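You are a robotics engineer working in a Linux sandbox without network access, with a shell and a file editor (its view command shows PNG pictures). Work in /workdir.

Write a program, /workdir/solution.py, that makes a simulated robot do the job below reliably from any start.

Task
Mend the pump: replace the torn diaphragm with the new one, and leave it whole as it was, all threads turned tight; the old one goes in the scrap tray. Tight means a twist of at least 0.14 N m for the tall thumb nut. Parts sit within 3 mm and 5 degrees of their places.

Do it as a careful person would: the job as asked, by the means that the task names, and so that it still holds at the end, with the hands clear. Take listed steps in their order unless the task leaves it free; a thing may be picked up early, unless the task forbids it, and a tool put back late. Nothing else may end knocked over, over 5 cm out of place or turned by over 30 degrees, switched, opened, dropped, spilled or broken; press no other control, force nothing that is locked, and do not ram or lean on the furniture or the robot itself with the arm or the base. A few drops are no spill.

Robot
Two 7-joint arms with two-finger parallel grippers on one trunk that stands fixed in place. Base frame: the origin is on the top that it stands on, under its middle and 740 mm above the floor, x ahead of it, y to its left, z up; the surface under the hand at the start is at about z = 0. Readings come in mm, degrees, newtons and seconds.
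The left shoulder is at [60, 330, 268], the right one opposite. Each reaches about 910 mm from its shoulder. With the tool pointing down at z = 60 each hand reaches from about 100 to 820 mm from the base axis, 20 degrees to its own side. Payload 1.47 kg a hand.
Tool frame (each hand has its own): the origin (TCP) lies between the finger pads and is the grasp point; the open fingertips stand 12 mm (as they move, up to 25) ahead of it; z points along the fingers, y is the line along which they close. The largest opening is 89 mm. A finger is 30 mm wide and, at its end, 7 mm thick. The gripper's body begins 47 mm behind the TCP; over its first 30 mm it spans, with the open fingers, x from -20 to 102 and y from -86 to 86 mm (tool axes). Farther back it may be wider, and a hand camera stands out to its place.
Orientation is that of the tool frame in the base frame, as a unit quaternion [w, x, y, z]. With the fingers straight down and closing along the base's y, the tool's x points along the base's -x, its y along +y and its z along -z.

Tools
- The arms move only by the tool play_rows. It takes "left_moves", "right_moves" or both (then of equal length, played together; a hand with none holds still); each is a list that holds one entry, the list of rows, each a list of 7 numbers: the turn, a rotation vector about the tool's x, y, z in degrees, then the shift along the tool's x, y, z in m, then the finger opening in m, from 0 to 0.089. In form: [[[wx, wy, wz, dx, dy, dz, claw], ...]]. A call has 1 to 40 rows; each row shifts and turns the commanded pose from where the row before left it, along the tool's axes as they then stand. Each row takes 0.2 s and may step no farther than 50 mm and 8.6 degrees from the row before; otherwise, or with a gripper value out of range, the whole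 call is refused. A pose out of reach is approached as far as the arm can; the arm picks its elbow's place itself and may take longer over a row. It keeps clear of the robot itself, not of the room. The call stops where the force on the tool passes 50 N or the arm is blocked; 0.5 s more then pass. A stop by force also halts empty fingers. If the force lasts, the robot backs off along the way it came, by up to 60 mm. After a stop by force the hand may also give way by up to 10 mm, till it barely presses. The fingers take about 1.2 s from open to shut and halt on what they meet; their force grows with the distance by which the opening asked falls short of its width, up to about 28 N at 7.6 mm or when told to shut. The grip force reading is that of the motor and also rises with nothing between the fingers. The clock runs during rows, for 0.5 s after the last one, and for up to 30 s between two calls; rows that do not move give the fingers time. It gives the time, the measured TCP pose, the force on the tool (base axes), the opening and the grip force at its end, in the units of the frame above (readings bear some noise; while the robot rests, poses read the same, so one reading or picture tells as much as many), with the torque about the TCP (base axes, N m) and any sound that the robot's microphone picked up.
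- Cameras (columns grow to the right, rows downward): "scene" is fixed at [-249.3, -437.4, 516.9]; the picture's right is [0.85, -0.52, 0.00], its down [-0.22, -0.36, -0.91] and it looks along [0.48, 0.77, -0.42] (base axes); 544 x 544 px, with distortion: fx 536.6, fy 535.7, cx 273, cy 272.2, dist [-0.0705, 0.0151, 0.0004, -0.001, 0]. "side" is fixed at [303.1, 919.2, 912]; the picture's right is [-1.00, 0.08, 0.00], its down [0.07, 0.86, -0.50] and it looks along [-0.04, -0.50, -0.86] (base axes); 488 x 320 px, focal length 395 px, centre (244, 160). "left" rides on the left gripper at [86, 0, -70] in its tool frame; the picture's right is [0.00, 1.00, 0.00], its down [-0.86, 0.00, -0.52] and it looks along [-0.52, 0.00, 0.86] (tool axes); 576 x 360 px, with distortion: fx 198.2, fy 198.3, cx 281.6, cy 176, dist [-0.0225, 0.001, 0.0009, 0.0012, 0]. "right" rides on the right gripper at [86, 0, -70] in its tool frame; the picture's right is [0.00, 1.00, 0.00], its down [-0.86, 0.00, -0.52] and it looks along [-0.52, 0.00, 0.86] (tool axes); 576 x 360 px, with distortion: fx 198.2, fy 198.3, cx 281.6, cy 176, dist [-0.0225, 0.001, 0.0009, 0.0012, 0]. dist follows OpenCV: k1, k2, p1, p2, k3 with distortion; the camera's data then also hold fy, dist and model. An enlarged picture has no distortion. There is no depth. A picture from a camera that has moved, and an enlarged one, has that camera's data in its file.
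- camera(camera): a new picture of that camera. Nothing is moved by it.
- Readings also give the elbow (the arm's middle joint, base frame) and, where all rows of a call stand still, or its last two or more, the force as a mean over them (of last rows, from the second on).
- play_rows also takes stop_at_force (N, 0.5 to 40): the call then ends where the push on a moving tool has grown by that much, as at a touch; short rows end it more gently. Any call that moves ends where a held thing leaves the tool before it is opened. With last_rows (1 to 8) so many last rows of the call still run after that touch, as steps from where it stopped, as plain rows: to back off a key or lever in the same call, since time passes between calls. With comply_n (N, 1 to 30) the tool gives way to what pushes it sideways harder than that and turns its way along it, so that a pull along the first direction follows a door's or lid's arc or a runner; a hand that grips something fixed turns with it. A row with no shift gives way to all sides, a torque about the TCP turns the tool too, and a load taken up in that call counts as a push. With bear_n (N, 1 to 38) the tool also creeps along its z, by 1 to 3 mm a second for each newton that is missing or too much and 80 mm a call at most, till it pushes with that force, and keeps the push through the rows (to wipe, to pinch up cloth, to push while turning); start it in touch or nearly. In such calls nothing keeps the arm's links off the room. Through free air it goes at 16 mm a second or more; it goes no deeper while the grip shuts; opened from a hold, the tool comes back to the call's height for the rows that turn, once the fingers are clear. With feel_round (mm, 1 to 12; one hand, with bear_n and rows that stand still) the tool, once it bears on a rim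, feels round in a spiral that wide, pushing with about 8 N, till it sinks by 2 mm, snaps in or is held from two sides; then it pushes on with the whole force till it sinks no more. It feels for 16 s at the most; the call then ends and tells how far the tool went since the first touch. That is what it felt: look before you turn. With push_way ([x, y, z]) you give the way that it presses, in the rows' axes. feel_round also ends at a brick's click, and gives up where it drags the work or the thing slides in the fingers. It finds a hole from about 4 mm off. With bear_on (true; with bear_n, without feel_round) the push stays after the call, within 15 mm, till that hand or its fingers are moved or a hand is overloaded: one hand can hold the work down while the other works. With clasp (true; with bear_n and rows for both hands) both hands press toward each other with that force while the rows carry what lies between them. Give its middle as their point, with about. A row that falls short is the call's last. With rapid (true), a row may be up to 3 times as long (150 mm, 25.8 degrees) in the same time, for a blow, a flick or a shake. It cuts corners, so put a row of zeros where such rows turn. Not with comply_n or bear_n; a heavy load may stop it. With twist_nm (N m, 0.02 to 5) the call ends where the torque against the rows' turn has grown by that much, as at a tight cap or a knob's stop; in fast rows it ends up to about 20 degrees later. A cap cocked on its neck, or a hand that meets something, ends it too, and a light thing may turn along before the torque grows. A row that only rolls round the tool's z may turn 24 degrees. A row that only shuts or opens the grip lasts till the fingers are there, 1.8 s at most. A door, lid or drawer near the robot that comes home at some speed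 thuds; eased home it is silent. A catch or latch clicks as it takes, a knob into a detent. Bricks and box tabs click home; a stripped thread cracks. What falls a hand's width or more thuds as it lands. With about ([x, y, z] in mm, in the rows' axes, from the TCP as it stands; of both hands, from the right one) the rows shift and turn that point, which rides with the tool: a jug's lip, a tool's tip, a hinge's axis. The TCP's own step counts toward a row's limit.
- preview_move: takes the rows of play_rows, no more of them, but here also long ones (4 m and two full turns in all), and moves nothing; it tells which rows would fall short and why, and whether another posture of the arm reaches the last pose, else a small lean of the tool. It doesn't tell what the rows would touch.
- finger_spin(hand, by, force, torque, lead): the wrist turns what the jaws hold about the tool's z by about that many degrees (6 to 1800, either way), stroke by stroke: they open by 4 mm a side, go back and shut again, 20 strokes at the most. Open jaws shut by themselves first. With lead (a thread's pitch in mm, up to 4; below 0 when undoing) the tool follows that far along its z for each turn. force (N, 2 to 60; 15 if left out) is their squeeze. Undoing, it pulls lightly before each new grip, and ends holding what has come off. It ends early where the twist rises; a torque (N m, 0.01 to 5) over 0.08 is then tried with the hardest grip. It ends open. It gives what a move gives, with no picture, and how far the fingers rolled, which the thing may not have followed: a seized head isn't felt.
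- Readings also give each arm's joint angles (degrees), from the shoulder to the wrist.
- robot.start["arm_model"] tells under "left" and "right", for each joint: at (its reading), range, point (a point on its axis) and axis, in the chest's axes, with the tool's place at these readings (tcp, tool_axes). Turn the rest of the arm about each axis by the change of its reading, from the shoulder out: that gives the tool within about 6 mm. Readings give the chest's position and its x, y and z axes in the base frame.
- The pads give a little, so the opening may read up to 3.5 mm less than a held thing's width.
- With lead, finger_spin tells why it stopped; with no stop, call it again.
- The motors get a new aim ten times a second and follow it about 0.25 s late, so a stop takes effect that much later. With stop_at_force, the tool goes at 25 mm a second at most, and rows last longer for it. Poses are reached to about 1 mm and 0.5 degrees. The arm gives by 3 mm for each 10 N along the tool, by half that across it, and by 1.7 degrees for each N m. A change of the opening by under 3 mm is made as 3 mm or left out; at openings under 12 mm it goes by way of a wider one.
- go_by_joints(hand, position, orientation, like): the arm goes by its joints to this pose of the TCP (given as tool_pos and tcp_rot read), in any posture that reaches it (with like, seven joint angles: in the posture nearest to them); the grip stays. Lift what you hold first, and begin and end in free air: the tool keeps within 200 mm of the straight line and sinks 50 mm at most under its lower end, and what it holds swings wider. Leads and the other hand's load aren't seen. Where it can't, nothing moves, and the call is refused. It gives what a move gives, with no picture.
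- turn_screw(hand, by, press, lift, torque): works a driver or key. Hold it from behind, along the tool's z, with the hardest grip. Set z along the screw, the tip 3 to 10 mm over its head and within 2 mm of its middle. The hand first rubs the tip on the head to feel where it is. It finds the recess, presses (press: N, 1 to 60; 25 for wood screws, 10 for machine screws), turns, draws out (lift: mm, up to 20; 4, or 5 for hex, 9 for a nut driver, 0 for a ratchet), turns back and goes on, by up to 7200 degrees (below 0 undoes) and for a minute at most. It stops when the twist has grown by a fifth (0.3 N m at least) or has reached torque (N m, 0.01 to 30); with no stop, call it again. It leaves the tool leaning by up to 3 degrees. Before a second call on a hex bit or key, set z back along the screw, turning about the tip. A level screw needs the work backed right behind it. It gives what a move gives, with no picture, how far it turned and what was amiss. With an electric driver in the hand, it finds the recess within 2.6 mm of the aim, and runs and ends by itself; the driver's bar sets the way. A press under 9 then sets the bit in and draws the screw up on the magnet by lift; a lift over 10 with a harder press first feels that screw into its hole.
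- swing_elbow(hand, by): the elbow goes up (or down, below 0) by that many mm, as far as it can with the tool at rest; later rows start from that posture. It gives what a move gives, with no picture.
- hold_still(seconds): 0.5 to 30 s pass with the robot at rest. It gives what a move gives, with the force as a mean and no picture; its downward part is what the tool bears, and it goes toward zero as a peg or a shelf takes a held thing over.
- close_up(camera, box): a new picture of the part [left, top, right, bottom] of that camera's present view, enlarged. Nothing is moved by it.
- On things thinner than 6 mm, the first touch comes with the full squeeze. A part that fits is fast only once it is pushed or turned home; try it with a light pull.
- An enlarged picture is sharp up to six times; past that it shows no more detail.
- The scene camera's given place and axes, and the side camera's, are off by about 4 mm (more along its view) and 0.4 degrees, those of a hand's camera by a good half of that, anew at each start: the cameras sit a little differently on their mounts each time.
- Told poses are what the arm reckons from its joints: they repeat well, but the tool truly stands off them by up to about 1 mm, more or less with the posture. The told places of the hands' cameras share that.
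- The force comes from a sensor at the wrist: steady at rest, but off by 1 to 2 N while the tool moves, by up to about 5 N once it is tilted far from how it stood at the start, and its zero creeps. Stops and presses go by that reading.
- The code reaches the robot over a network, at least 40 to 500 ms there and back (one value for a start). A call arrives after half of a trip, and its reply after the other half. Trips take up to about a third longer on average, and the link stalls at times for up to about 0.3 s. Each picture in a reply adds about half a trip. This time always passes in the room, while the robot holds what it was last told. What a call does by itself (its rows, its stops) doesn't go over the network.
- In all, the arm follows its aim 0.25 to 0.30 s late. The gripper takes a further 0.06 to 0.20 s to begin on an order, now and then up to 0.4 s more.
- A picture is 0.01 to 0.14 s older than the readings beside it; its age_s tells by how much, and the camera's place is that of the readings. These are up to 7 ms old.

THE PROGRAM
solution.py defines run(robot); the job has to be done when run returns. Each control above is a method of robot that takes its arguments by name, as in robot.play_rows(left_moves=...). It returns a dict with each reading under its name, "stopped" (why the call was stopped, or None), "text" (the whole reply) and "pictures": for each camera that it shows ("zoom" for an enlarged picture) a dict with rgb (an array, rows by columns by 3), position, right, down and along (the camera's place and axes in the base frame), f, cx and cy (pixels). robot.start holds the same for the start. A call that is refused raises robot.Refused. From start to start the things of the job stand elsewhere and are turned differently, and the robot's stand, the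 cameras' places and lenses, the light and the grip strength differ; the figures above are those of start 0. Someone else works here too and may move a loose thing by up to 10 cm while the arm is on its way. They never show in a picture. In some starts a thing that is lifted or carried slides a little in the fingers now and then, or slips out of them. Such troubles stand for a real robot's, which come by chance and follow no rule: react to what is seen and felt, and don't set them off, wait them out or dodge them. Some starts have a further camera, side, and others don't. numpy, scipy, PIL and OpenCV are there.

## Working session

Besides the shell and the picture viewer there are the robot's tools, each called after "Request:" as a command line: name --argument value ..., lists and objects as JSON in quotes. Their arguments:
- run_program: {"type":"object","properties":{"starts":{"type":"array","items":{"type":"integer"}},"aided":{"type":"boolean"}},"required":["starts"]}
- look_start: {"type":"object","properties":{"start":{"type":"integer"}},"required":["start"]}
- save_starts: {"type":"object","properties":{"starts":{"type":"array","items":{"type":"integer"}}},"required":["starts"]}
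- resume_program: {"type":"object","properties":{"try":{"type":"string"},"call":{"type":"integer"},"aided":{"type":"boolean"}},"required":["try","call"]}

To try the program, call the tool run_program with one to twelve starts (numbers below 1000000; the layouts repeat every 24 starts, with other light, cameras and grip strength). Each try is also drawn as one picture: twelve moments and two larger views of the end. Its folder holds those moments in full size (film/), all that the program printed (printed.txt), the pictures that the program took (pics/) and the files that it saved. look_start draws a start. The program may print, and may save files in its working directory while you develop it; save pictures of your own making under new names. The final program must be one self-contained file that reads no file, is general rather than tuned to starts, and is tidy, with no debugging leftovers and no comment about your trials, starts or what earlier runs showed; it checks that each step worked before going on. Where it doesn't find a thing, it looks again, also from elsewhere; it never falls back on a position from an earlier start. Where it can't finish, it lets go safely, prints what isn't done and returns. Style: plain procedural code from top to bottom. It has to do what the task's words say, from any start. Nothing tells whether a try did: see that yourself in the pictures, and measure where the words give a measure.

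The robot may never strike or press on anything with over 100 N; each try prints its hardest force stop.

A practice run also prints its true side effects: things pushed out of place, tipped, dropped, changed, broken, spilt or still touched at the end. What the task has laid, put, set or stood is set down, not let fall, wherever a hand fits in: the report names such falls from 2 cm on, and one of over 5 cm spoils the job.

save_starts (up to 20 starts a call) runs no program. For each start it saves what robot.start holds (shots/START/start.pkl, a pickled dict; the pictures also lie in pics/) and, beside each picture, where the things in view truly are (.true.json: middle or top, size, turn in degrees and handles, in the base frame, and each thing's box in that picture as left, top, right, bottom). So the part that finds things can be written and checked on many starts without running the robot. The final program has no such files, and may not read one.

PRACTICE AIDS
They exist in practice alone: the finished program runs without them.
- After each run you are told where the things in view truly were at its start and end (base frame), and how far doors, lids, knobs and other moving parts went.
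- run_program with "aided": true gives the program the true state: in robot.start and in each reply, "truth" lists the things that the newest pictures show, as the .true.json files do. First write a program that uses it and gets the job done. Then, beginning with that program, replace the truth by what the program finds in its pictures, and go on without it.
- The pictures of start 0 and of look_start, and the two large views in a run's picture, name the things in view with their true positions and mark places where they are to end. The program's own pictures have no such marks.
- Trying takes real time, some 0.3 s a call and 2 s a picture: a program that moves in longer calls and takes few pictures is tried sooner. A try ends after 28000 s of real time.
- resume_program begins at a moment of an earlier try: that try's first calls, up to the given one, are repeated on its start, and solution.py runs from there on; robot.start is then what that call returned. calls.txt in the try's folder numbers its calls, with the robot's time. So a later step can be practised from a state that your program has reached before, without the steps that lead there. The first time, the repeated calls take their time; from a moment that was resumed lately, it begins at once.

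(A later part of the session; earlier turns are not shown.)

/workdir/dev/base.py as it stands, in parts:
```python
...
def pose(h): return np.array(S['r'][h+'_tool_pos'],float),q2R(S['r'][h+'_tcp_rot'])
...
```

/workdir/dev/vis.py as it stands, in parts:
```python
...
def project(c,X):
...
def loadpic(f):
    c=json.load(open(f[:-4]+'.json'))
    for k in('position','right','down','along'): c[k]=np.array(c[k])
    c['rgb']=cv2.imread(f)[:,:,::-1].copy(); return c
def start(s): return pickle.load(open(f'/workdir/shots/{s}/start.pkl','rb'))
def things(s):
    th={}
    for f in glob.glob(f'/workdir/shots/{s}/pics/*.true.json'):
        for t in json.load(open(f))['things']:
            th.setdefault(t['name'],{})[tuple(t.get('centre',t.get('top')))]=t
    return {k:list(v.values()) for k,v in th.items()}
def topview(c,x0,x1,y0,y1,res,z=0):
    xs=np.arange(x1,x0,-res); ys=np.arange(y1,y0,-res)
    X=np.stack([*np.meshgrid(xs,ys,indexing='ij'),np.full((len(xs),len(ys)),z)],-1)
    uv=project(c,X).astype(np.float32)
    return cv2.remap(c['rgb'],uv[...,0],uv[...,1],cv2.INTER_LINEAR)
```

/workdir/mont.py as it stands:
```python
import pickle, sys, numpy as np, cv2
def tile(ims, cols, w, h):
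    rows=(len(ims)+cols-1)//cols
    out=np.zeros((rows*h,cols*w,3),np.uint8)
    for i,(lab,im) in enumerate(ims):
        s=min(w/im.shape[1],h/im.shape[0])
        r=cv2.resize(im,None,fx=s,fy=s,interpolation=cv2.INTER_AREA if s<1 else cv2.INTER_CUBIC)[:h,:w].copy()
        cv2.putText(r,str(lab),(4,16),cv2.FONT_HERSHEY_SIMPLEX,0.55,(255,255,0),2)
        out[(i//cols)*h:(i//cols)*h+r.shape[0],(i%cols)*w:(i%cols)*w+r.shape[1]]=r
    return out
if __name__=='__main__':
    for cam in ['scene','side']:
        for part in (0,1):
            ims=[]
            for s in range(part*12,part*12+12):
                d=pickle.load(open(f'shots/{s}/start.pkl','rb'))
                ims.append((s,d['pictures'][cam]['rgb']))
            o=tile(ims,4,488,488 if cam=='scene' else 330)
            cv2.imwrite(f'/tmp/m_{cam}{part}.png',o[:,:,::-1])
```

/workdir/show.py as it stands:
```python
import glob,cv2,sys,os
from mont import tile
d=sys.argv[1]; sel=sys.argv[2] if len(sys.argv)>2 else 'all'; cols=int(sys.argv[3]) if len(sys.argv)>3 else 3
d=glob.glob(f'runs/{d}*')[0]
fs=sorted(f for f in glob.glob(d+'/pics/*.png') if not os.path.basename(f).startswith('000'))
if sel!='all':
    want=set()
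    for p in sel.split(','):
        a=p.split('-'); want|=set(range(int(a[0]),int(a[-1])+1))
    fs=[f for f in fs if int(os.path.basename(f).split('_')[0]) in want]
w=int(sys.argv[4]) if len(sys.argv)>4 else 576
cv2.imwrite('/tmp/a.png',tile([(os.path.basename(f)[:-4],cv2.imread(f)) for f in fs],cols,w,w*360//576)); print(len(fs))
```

View /tmp/b.png

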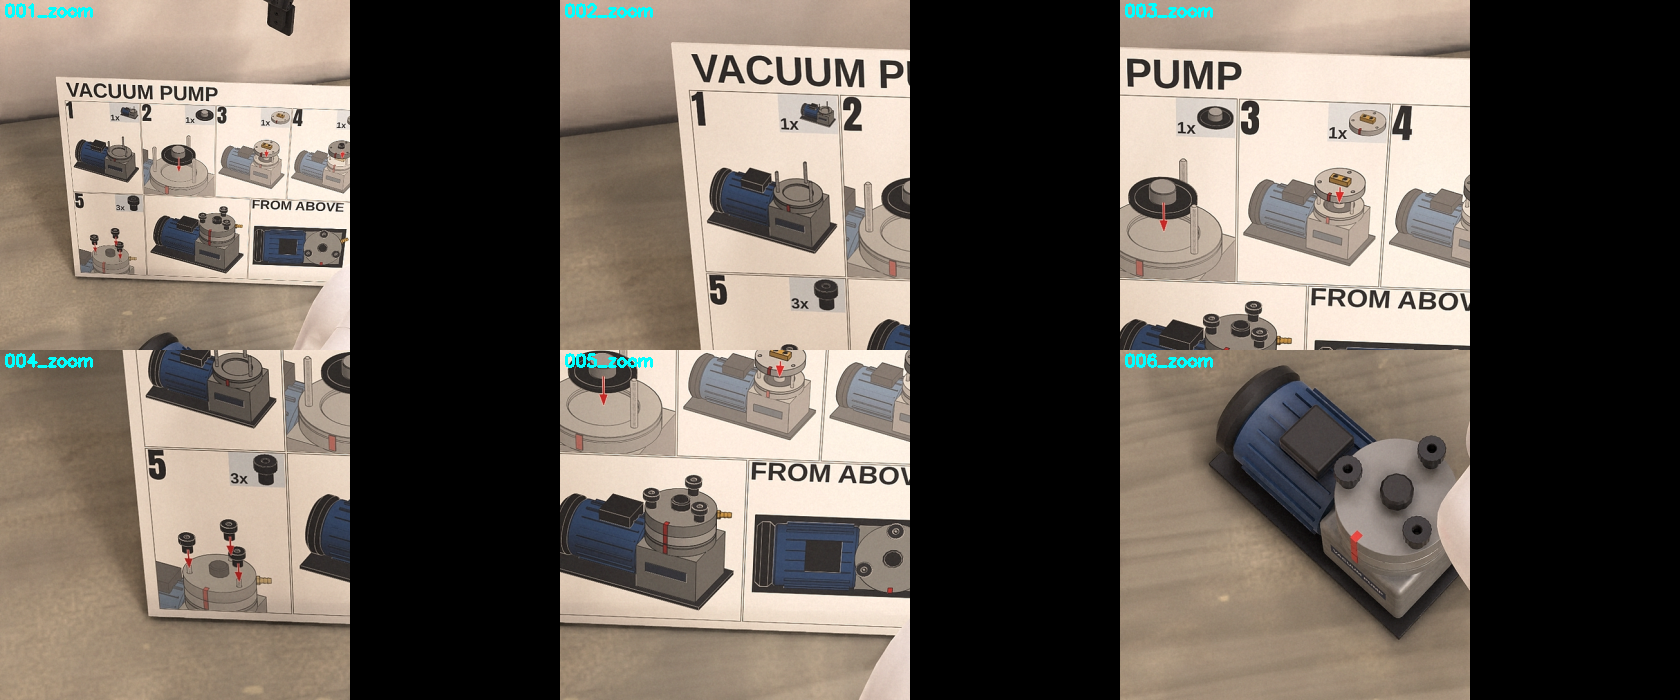

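View /tmp/a.png

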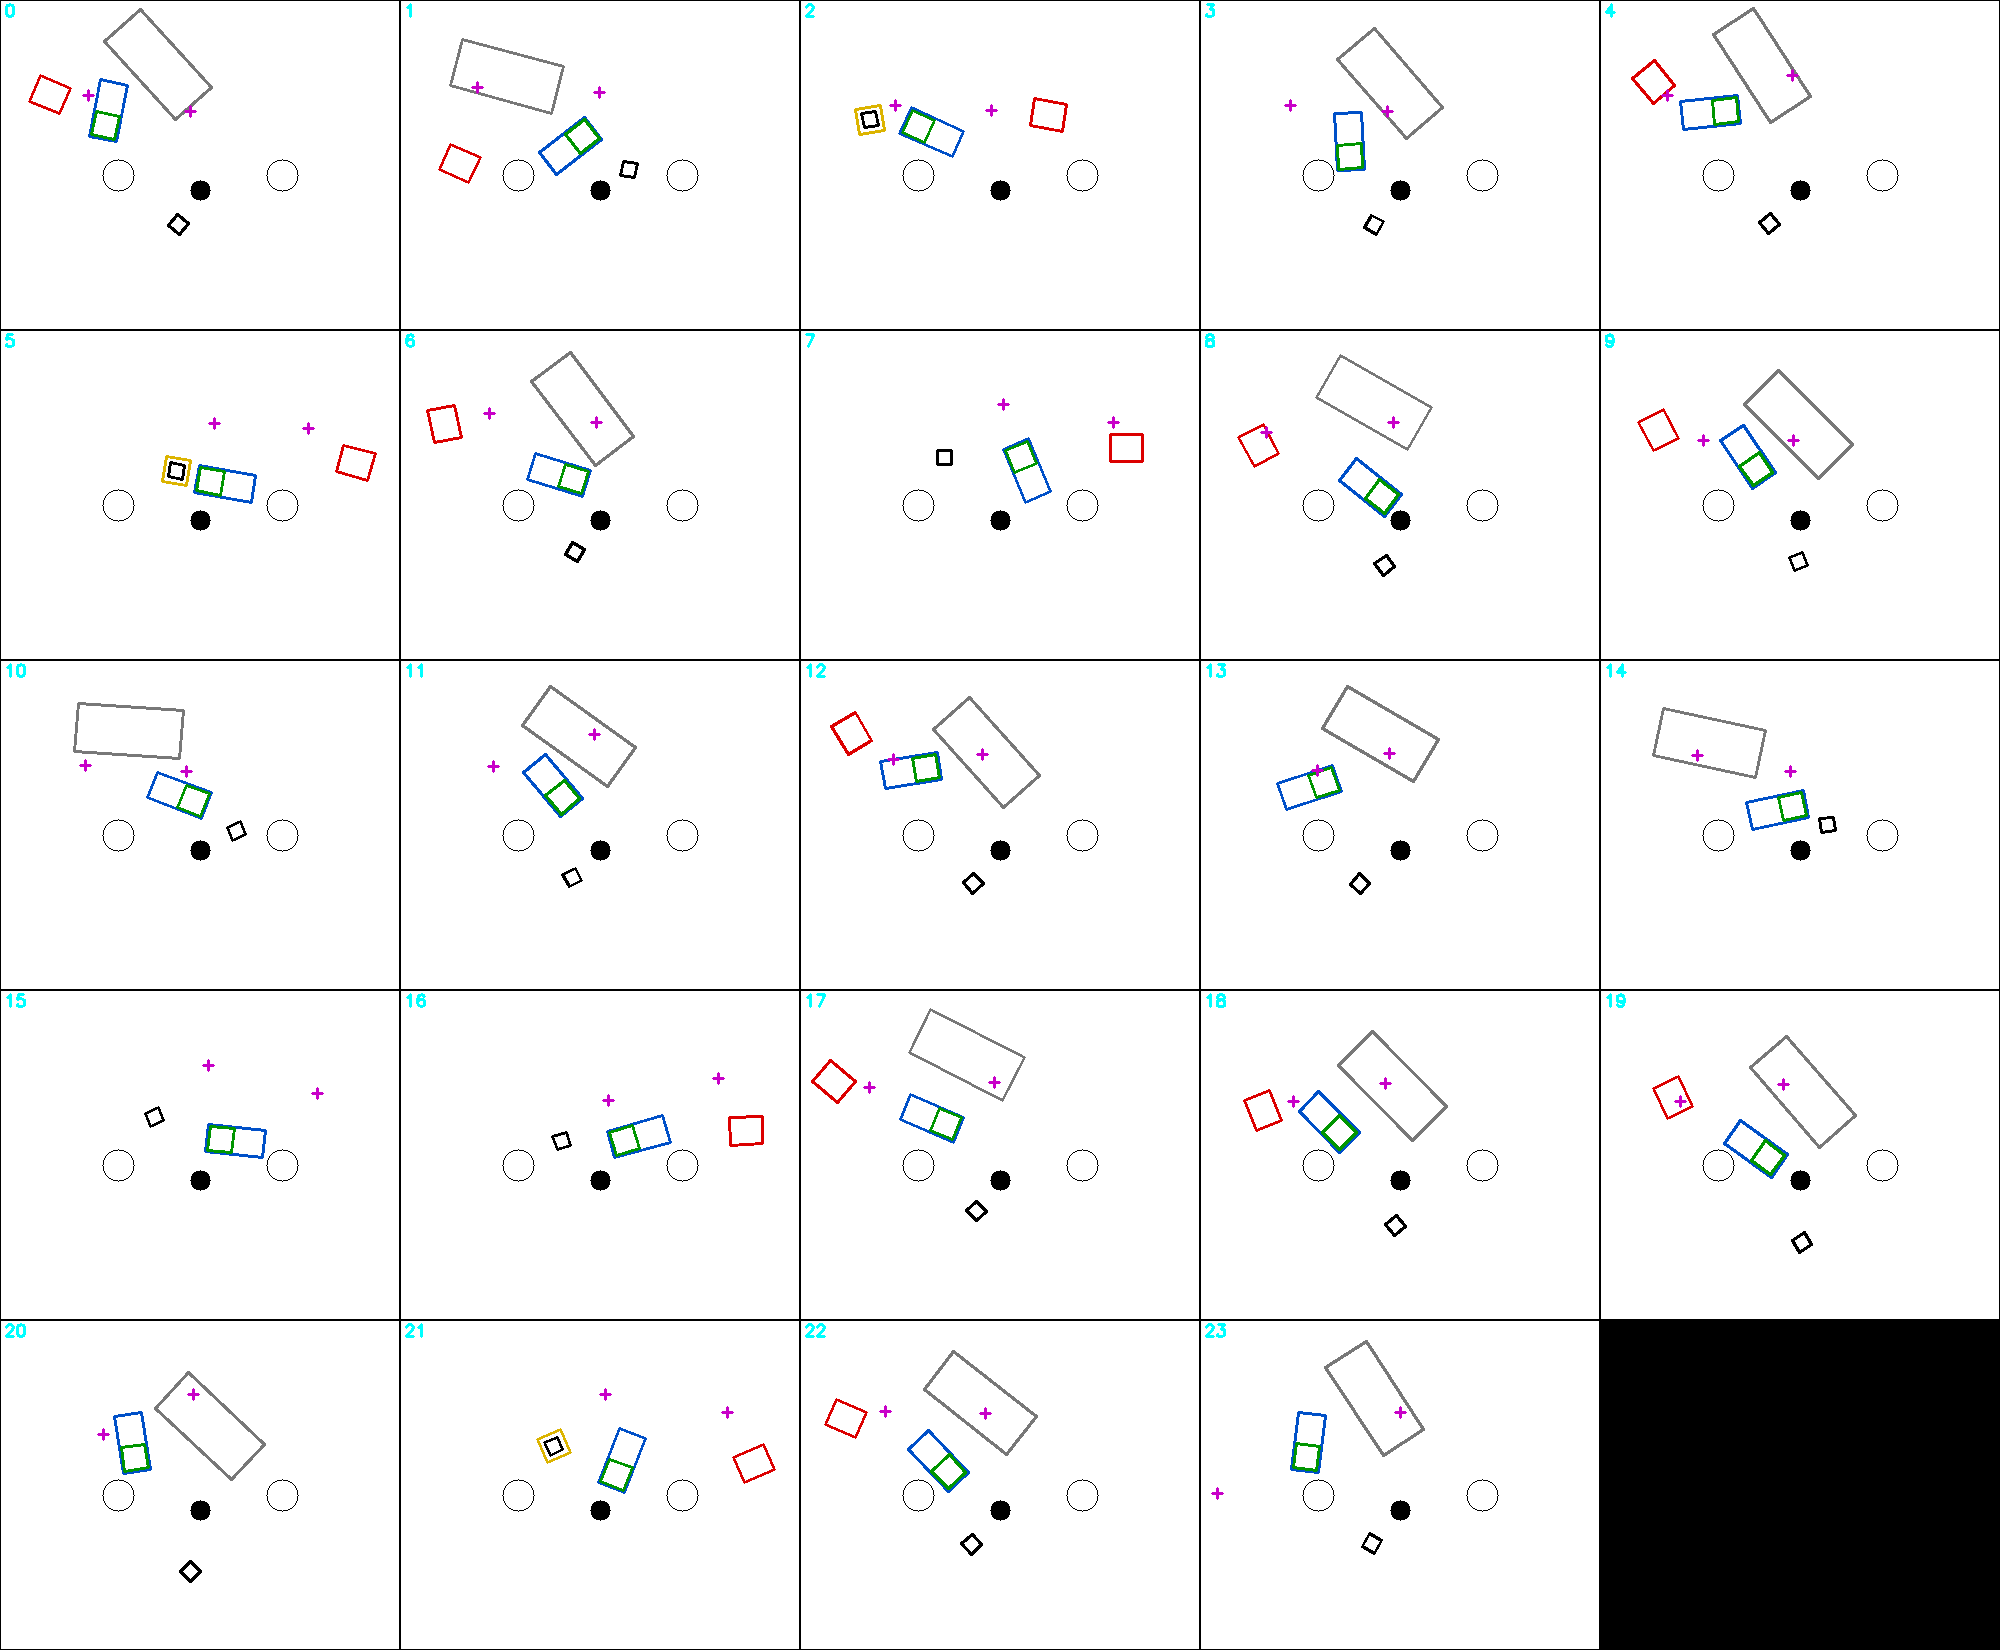

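```bash
cd /workdir && cat > truth24.py <<'E'
import json,glob,sys,numpy as np
sys.path.insert(0,'dev')
from vis import *
T={}
for s in range(24):
    d=glob.glob(f'runs/01[34]_start{480+s}')[0]
    a=json.load(open(d+'/all.json'))
    th={k:v[0] for k,v in things(s).items()}
    th.update({t['name']:t for t in a.values()})
    T[s]=th
    def f(n): 
        t=th.get(n); 
        return f"{t.get('centre',t.get('top'))} {t['yaw']}" if t else None
    t=th['vacuum pump']; y=np.radians(t['yaw']); C=np.array(t['centre'][:2])+60*np.array([np.cos(y),np.sin(y)])
    print(s,'axis',C.round(),t['yaw'],'| new',f('new diaphragm'),'| tray',f('scrap tray'),'| leaf',f('pump leaflet'))
json.dump(T,open('truth24.json','w'))
print(set(k for th in T.values() for k in th))
E
python3 truth24.py; ls runs/013_start480; head -c 1500 runs/013_start480/calls.txt
```

```text
0 axis [260. 380.] 169.0 | new [-137.0, 89.0, 25.0] -129.0 | tray [383.0, 601.0, 13.0] -113.0 | leaf [504.0, 170.0, 133.0] -138.0
1 axis [215.  72.] -52.0 | new [85.0, -114.0, 25.0] -99.0 | tray [108.0, 563.0, 13.0] -115.0 | leaf [457.0, 374.0, 133.0] -105.0
2 axis [257. 330.] 66.0 | new [283.0, 522.0, 25.0] 99.0 | tray [302.0, -192.0, 13.0] 80.0 | leaf None
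3 axis [136. 201.] -177.0 | new [-137.0, 106.0, 25.0] -118.0 | tray [429.0, 645.0, 13.0] -122.0 | leaf [428.0, 41.0, 133.0] -139.0
4 axis [318. 300.] -84.0 | new [-132.0, 125.0, 25.0] -141.0 | tray [434.0, 587.0, 13.0] -141.0 | leaf [501.0, 154.0, 133.0] -147.0
5 axis [157. -40.] 80.0 | new [198.0, 96.0, 25.0] 81.0 | tray [231.0, -621.0, 13.0] 75.0 | leaf None
6 axis [165. 108.] -107.0 | new [-127.0, 102.0, 25.0] -119.0 | tray [385.0, 624.0, 13.0] -169.0 | leaf [447.0, 71.0, 133.0] -143.0
7 axis [255. -83.] 23.0 | new [252.0, 225.0, 25.0] 89.0 | tray [291.0, -503.0, 13.0] 90.0 | leaf None
8 axis [95. 74.] -128.0 | new [-179.0, 63.0, 25.0] -143.0 | tray [301.0, 567.0, 13.0] -152.0 | leaf [472.0, 106.0, 133.0] -120.0
9 axis [205. 177.] -146.0 | new [-163.0, 8.0, 25.0] -159.0 | tray [361.0, 568.0, 13.0] -153.0 | leaf [384.0, 7.0, 133.0] -135.0
10 axis [199.  27.] -111.0 | new [78.0, -144.0, 25.0] -66.0 | tray None | leaf [477.0, 286.0, 133.0] -94.0
11 axis [213. 151.] -140.0 | new [-108.0, 113.0, 25.0] -152.0 | tray [474.0, 606.0, 13.0] -128.0 | leaf [456.0, 86.0, 133.0] -126.0
12 axis [329. 298.] -81.0 | new [-131.0, 109.0, 25.0] -137.0 | tray [469.0, 595.0, 13.0] -149.0 | leaf [391.0, 56.0, 133.0] -138.0
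13 axis [271. 307.] -72.0 | new [-133.0, 162.0, 25.0] -133.0 | tray [446.0, 627.0, 13.0] -116.0 | leaf [466.0, 80.0, 133.0] -120.0
14 axis [175.  32.] -78.0 | new [103.0, -108.0, 25.0] -84.0 | tray None | leaf [430.0, 364.0, 133.0] -102.0
15 axis [163. -81.] 84.0 | new [254.0, 185.0, 25.0] 112.0 | tray None | leaf None
16 axis [158. -95.] 106.0 | new [158.0, 155.0, 25.0] 108.0 | tray [199.0, -583.0, 13.0] 92.0 | leaf None
17 axis [225. 219.] -113.0 | new [-122.0, 97.0, 25.0] -136.0 | tray [395.0, 667.0, 13.0] -130.0 | leaf [501.0, 135.0, 133.0] -117.0
18 axis [192. 243.] -135.0 | new [-181.0, 19.0, 25.0] -140.0 | tray [279.0, 550.0, 13.0] -158.0 | leaf [378.0, 31.0, 133.0] -135.0
19 axis [ 91. 129.] -126.0 | new [-248.0, -5.0, 25.0] -149.0 | tray [332.0, 511.0, 13.0] -155.0 | leaf [355.0, -10.0, 133.0] -139.0
20 axis [211. 263.] -171.0 | new [-244.0, 40.0, 25.0] -137.0 | tray [315.0, 559.0, 13.0] -130.0 | leaf [337.0, -38.0, 133.0] -133.0
21 axis [143. -64.] 159.0 | new [257.0, 187.0, 25.0] 113.0 | tray [188.0, -613.0, 13.0] 113.0 | leaf None
22 axis [155. 207.] -137.0 | new [-135.0, 115.0, 25.0] -139.0 | tray [368.0, 618.0, 13.0] -114.0 | leaf [429.0, 81.0, 133.0] -128.0
23 axis [212. 376.] 173.0 | new [-132.0, 115.0, 25.0] -120.0 | tray None | leaf [447.0, 103.0, 133.0] -147.0
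{'spares board', 'pump head', 'valve plate', 'vacuum pump', 'pump leaflet', 'new diaphragm', 'tall thumb nut', 'scrap', 'scrap tray'}
all.json
calls.txt
film
film.png
log.txt
pics
printed.txt
solution.py
1 1.3 s play_rows
2 1.7 s close_up
3 3.9 s go_by_joints
4 4.3 s camera
5 7.3 s go_by_joints
6 7.7 s camera
7 10.8 s go_by_joints
8 11.1 s camera
9 14.2 s go_by_joints
10 14.6 s camera
11 17.1 s play_rows
12 17.5 s close_up
13 18.0 s close_up
14 20.5 s play_rows
15 21.9 s play_rows
16 22.2 s close_up
17 23.8 s go_by_joints
18 24.2 s camera
19 27.2 s go_by_joints
20 27.6 s camera
21 30.7 s go_by_joints
22 31.0 s camera
23 34.1 s go_by_joints
24 34.5 s camera
25 37.0 s play_rows
26 37.4 s close_up
27 37.9 s close_up
28 40.4 s play_rows
29 44.2 s go_by_joints
30 47.9 s go_by_joints
31 49.9 s go_by_joints
32 50.3 s camera
33 50.9 s close_up
34 53.8 s go_by_joints
35 54.2 s close_up
36 58.5 s go_by_joints
37 59.0 s close_up
38 61.9 s go_by_joints
39 64.1 s go_by_joints
40 66.2 s go_by_joints
41 68.4 s go_by_joints
42 68.8 s camera
43 69.3 s close_up
44 73.0 s go_by_joints
45 75.3 s go_by_joints
46 77.5 s go_by_joints
47 77.9 s camera
48 78.4 s close_up
```

```bash
cd /workdir && python3 show.py 013_start480 all 4 480
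```

```text
22
```

View /tmp/a.png

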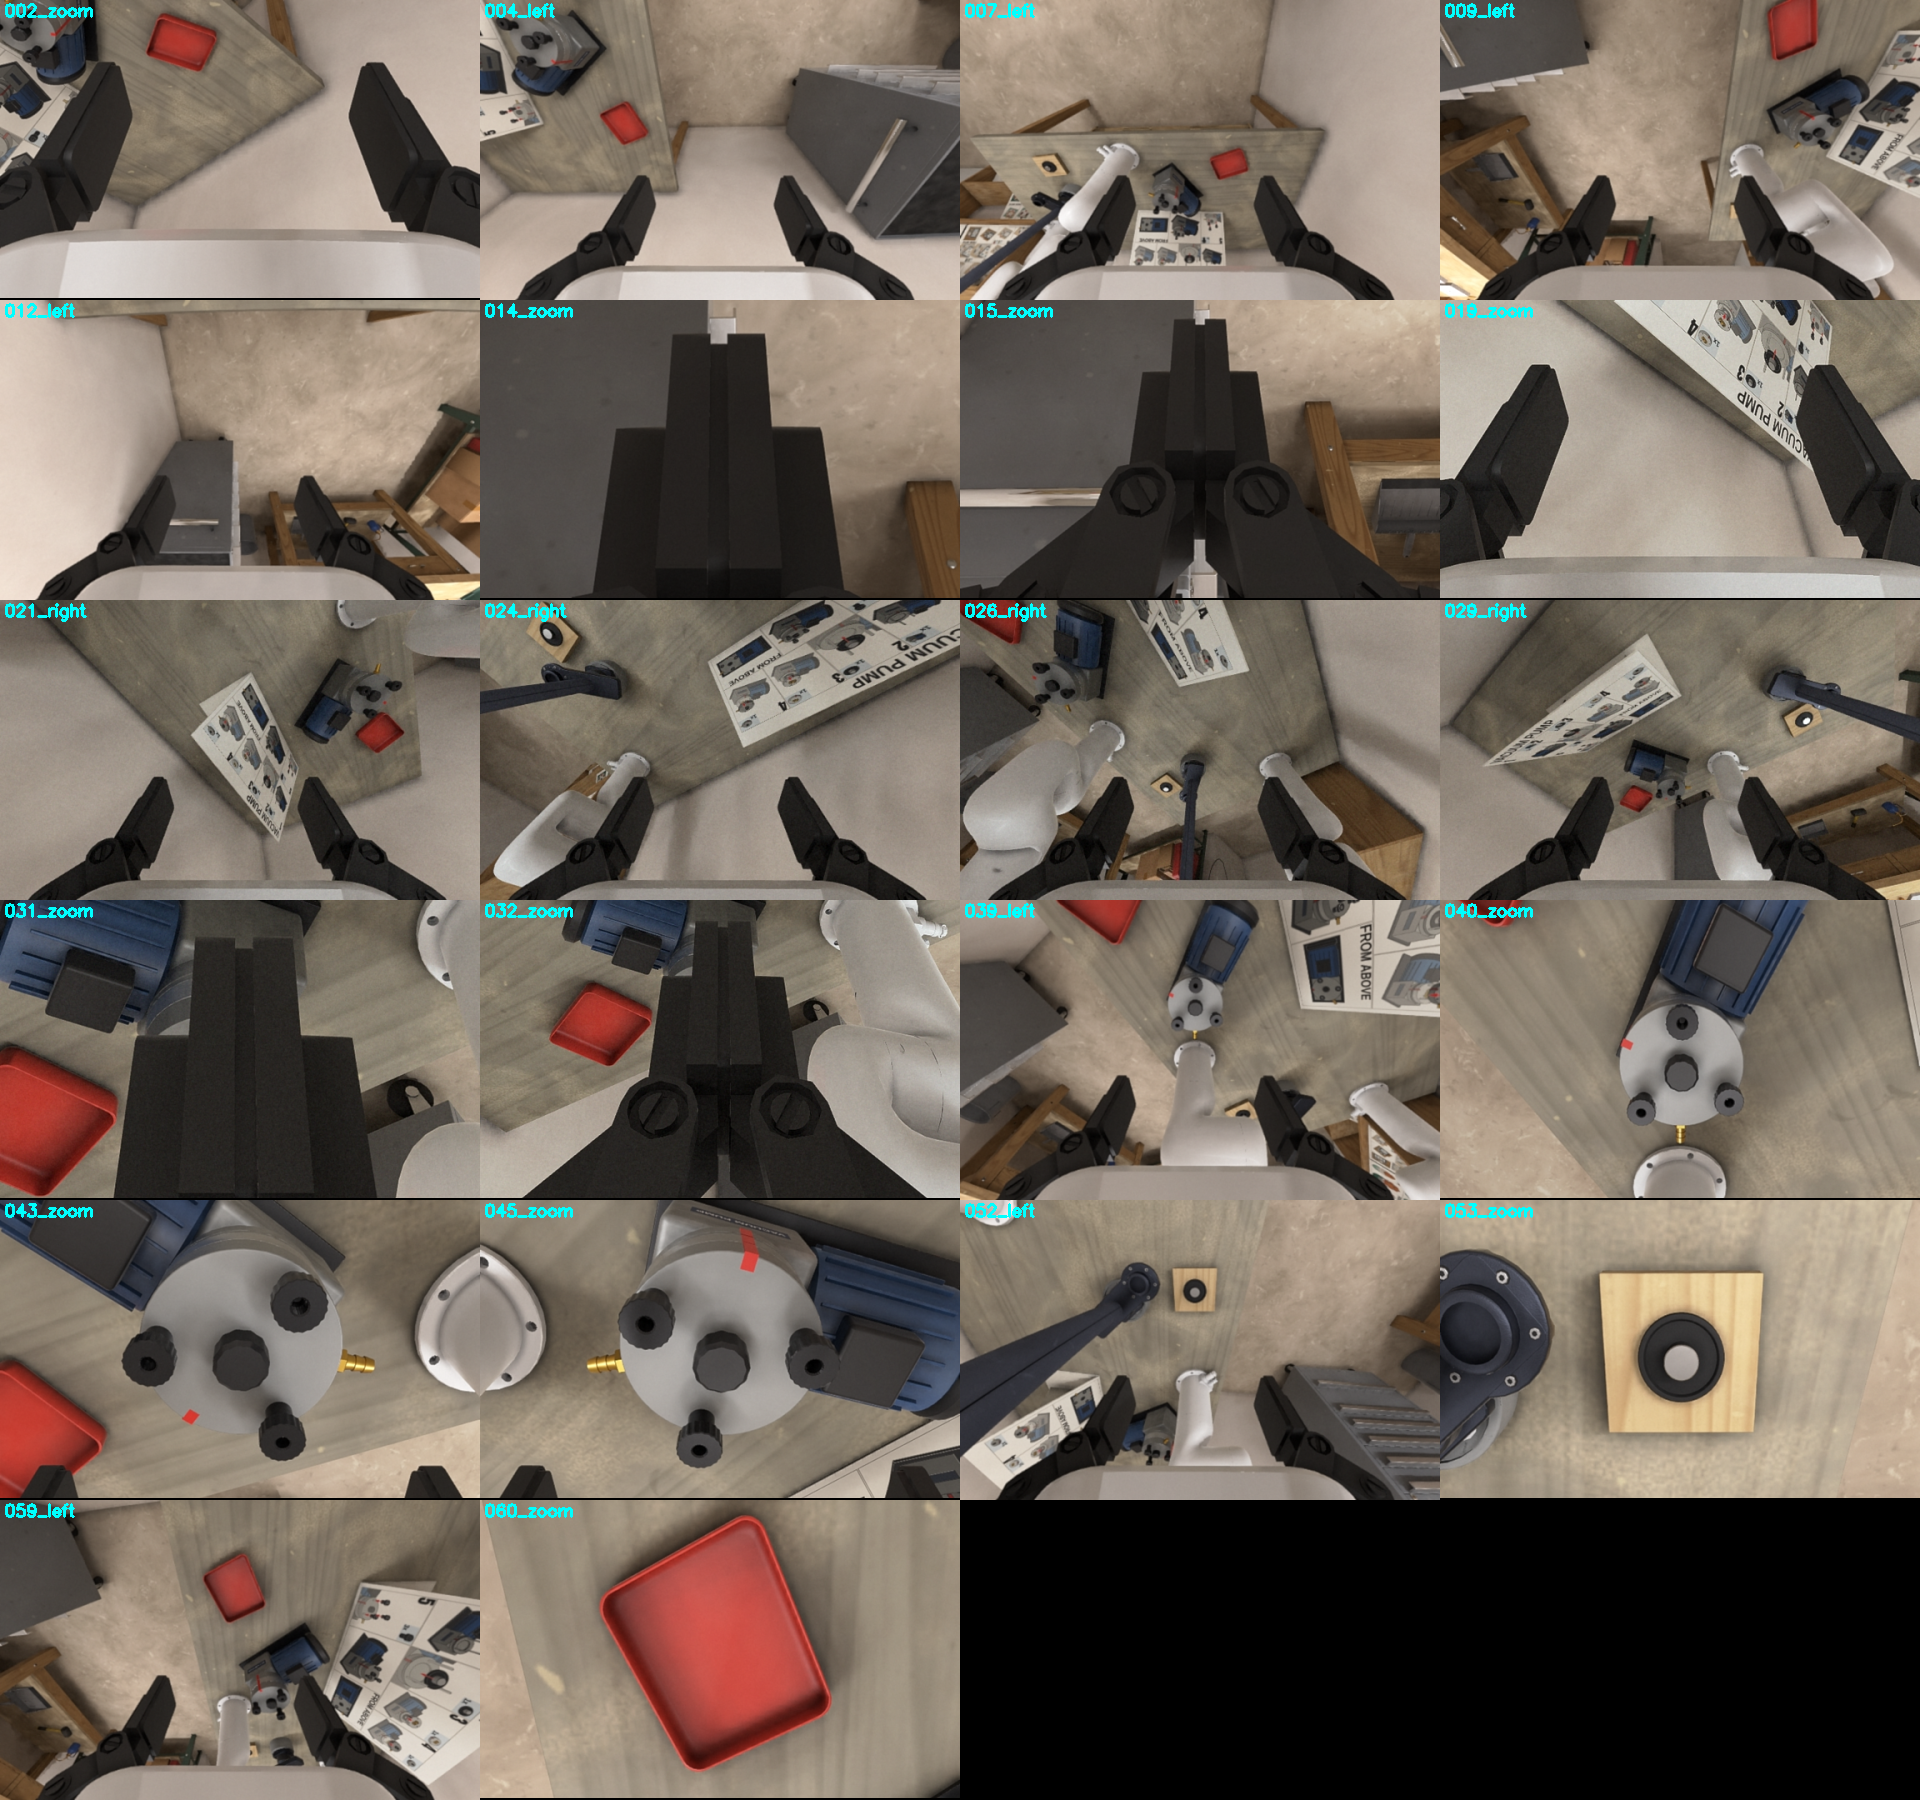

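```bash
cd /workdir && cat > t1.py <<'E'
import json,glob,sys,numpy as np
sys.path.insert(0,'dev')
from vis import *
from mont import tile
ims=[]
for s in range(24):
    d=glob.glob(f'runs/01[34]_start{480+s}')[0]
    a={t['name']:t for t in json.load(open(d+'/all.json')).values()}
    for k,v in things(s).items():
        if k in a and 'nut' not in k and 'centre' in v[0]:
            e=np.linalg.norm(np.array(v[0]['centre'])-a[k]['centre'])
            if e>2: print(s,k,v[0]['centre'],a[k]['centre'])
    fs=sorted(f for f in glob.glob(d+'/pics/*.png') if ('left' in f[-9:] or 'right' in f[-10:]) and '/000_' not in f)[:8]
    V=[]
    for f in fs:
        c=loadpic(f); c['rgb']=np.maximum(c['rgb'],1); c['rgb'][205:]=0
        v=topview(c,-450,850,-850,950,5).astype(float); v[v.sum(-1)==0]=np.nan; V.append(v)
    m=np.nan_to_num(np.nanmedian(V,0)).astype(np.uint8)
    ims.append((s,m[:,:,::-1]))
cv2.imwrite('/tmp/a.png',tile(ims,5,360,260))
print(json.dumps(json.load(open('truth24.json'))['0'])[:1800])
E
python3 t1.py 2>/dev/null
```

```text
{"vacuum pump": {"name": "vacuum pump", "centre": [319.0, 369.0, 78.0], "size": [230.0, 110.0, 155.0], "yaw": 169.0, "tilt": 0, "foot_top_z": [0.0, 155.0]}, "new diaphragm": {"name": "new diaphragm", "centre": [-137.0, 89.0, 25.0], "size": [56.0, 56.0, 14.0], "yaw": -129.0, "tilt": 0, "foot_top_z": [18.0, 33.0]}, "valve plate": {"name": "valve plate", "centre": [260.0, 380.0, 119.0], "size": [96.0, 96.0, 27.0], "yaw": 169.0, "tilt": 0, "foot_top_z": [105.0, 132.0]}, "pump head": {"name": "pump head", "centre": [253.0, 382.0, 139.0], "size": [111.0, 96.0, 36.0], "yaw": 169.0, "tilt": 0, "foot_top_z": [121.0, 157.0]}, "tall thumb nut": {"name": "tall thumb nut", "centre": [229.0, 403.0, 154.0], "size": [22.0, 22.0, 26.0], "yaw": 169.0,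 "tilt": 0, "foot_top_z": [141.0, 167.0]}, "scrap": {"name": "scrap", "top": [383.0, 601.0, 4.0], "size": [124.0, 104.0], "yaw": -113.0}, "pump leaflet": {"name": "pump leaflet", "centre": [504.0, 170.0, 133.0], "size": [420.0, 193.0, 265.0], "yaw": -138.0, "tilt": 0, "foot_top_z": [0.0, 265.0]}, "scrap tray": {"name": "scrap tray", "centre": [383.0, 601.0, 13.0], "size": [130.0, 110.0, 25.0], "yaw": -113.0, "tilt": 0, "foot_top_z": [0.0, 25.0]}, "spares board": {"name": "spares board", "centre": [-137.0, 89.0, 9.0], "size": [100.0, 100.0, 18.0], "yaw": -129.0, "tilt": 0, "foot_top_z": [0.0, 18.0]}}
```

View /tmp/a.png

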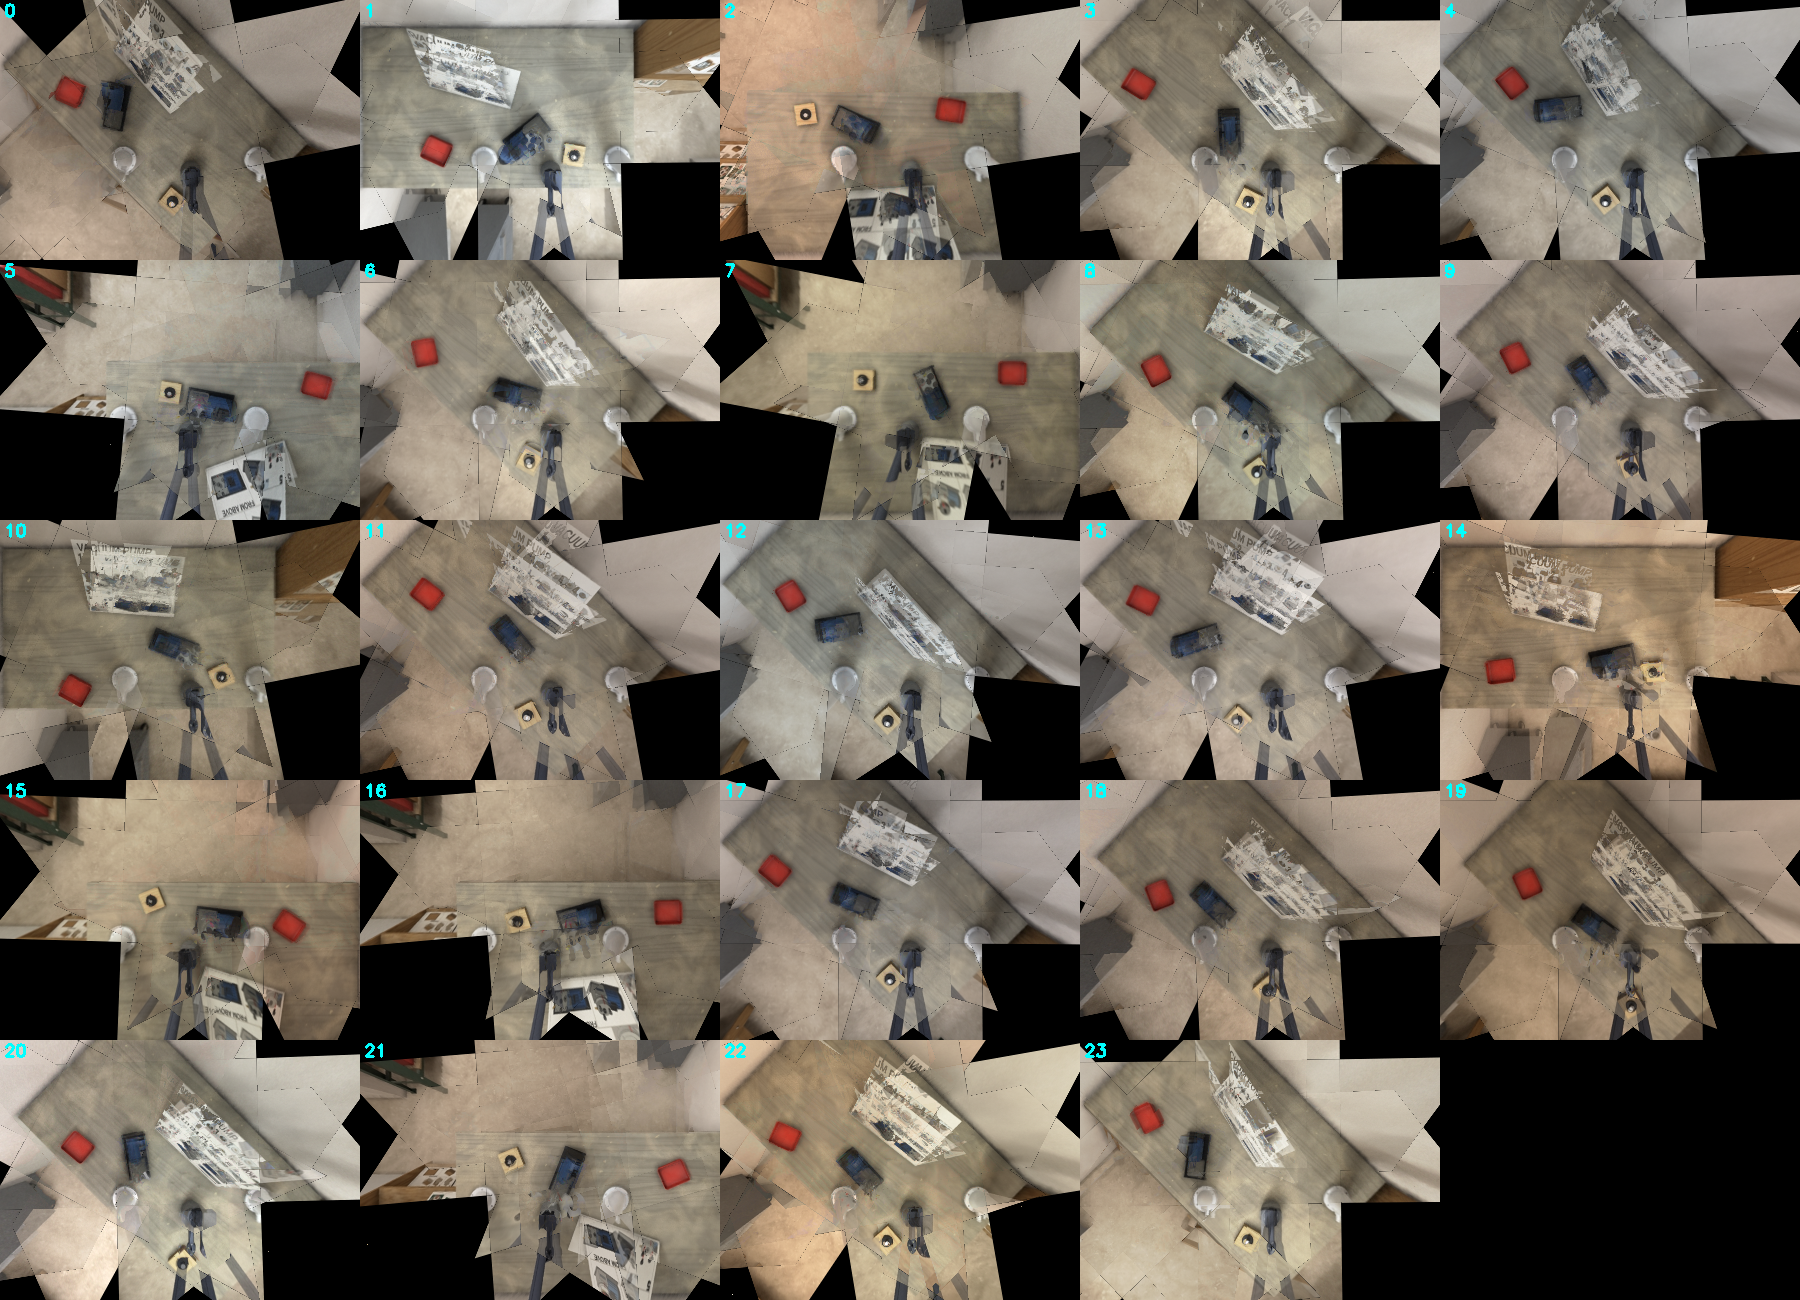

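```bash
cd /workdir && cat > t2.py <<'E'
import json,glob,sys,numpy as np
sys.path.insert(0,'dev')
from vis import *
from mont import tile
from scipy.spatial.transform import Rotation as Rot
for s in (0,1,2,7):
    st=start(s)
    for h in('left','right'):
        q=st[h+'_tcp_rot']; R=Rot.from_quat([*q[1:],q[0]]).as_matrix(); c=st['pictures'][h]
        print(s,h,(R.T@(np.array(c['position'])-st[h+'_tool_pos'])).round(1),(R.T@np.array(c['along'])).round(3),c['f'],c['cx'],c['cy'],c['rgb'].shape)
print([k for k in start(0)['pictures']['left']])
T=json.load(open('truth24.json'))
def ortho(f,pose,z,x0,x1,y0,y1,res):
    c=loadpic(f); xs=np.arange(x0,x1,res); ys=np.arange(y1,y0,-res); X,Y=np.meshgrid(xs,ys); a=np.radians(pose[2])
    P=np.stack([pose[0]+X*np.cos(a)-Y*np.sin(a),pose[1]+X*np.sin(a)+Y*np.cos(a),np.zeros_like(X)+(z(X,Y) if callable(z) else z)],-1)
    uv=project(c,P).astype(np.float32); im=cv2.remap(c['rgb'],uv[...,0],uv[...,1],cv2.INTER_LINEAR)[:,:,::-1].copy()
    for x in range(-400,400,20):
        for y in range(-400,400,20): cv2.circle(im,(int((x-x0)/res),int((y1-y)/res)),2 if x%100 or y%100 else 4,(0,255,0),-1)
    return im
ims=[]
for s in (4,12):
    t=T[str(s)]['vacuum pump']; a=np.radians(t['yaw']); P=(t['centre'][0]+60*np.cos(a),t['centre'][1]+60*np.sin(a),t['yaw'])
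    d=glob.glob(f'runs/01[34]_start{480+s}')[0]; zs=sorted(glob.glob(d+'/pics/*zoom.png'))
    for z in (10,100,120): ims.append((f'{s} z{z}',ortho(zs[6],P,z,-200,100,-90,90,0.5)))
cv2.imwrite('/tmp/a.png',tile(ims,3,600,360))
E
python3 t2.py
```

```text
0 left [ 85.5  -0.7 -70.6] [-0.516  0.001  0.856] 198.2 281.6 176.0 (360, 576, 3)
0 right [ 85.3  -0.2 -70.4] [-0.517  0.001  0.856] 198.2 281.6 176.0 (360, 576, 3)
1 left [ 86.6   0.6 -71. ] [-0.518 -0.001  0.855] 198.2 281.6 176.0 (360, 576, 3)
1 right [ 86.5  -0.4 -70.6] [-0.519 -0.001  0.855] 198.2 281.6 176.0 (360, 576, 3)
2 left [ 84.9  -0.1 -70.8] [-0.518 -0.001  0.855] 198.2 281.6 176.0 (360, 576, 3)
2 right [ 85.2   0.4 -70.4] [-0.519 -0.001  0.855] 198.2 281.6 176.0 (360, 576, 3)
7 left [ 84.7  -0.1 -70.8] [-0.518 -0.     0.856] 198.2 281.6 176.0 (360, 576, 3)
7 right [ 85.2   0.4 -70.6] [-0.517  0.001  0.856] 198.2 281.6 176.0 (360, 576, 3)
['position', 'right', 'down', 'along', 'f', 'cx', 'cy', 'fy', 'dist', 'model', 'age_s', 'rgb']
```

View /tmp/a.png

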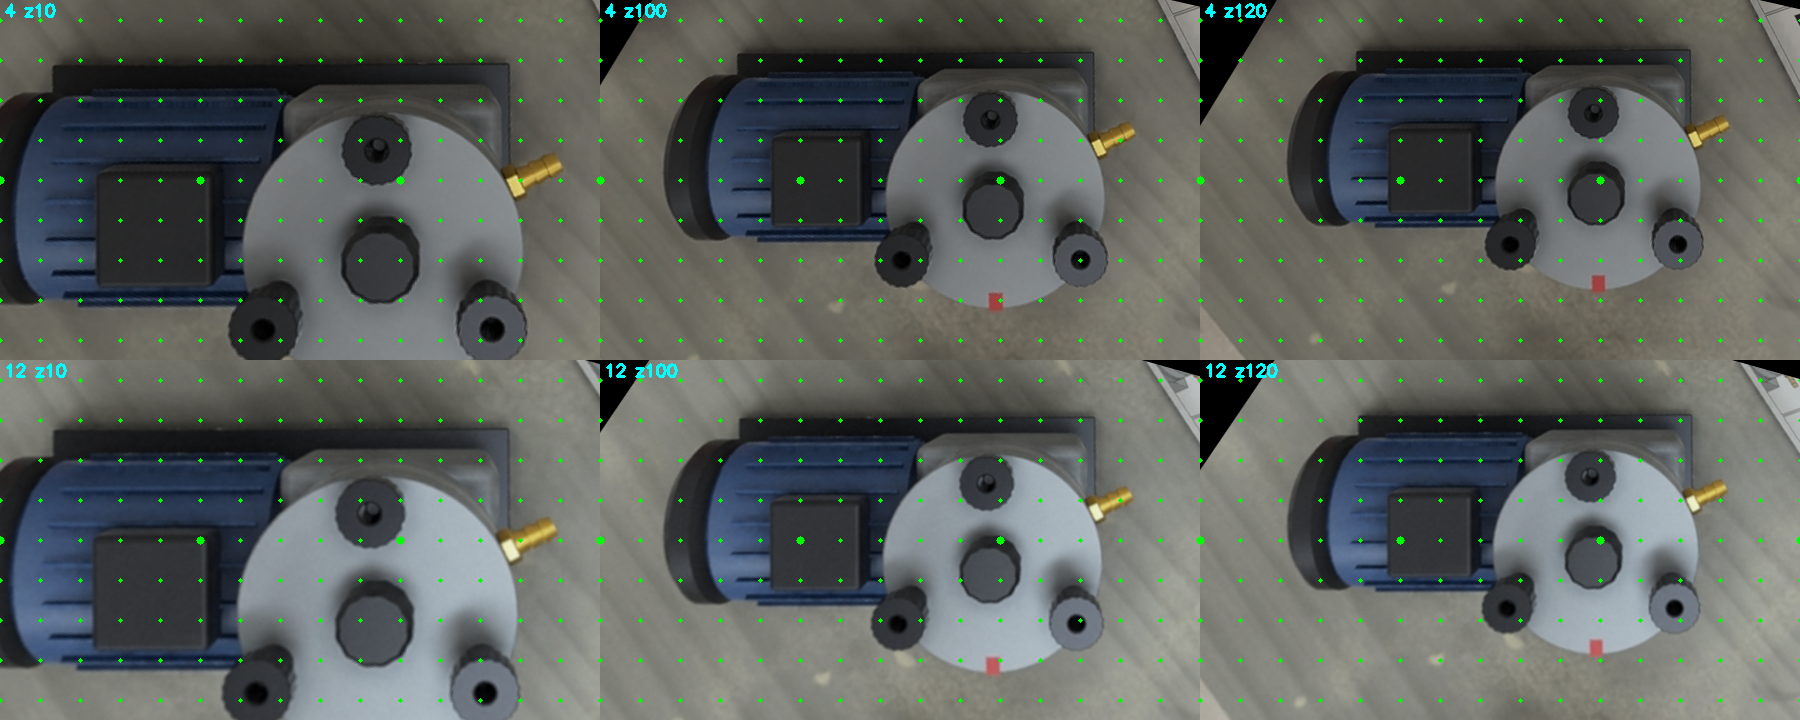

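```bash
cd /workdir && python3 - <<'E'
import glob,cv2,os
from mont import tile
ims=[]
for d in ('007_start4','008_start4'):
    fs=sorted(f for f in glob.glob(f'runs/{d}/pics/*zoom.png'))
    print(d,len(fs))
    ims+=[(d[:3]+'/'+os.path.basename(f)[:3],cv2.imread(f)) for f in fs]
cv2.imwrite('/tmp/a.png',tile(ims[:56],7,280,175))
E
for d in runs/012_*; do echo $d $(head -1 $d/log.txt) $(ls $d/pics/*zoom.png | wc -l); done
```

```text
007_start4 44
008_start4 25
runs/012_start100 feel 13
runs/012_start148 head 7
runs/012_start172 plate 21
runs/012_start196 plate 9
runs/012_start220 torn 11
runs/012_start244 torn 23
runs/012_start268 feel 13
runs/012_start28 plate 21
runs/012_start292 plate 21
runs/012_start316 feel 13
runs/012_start340 head 19
runs/012_start364 plate 21
```

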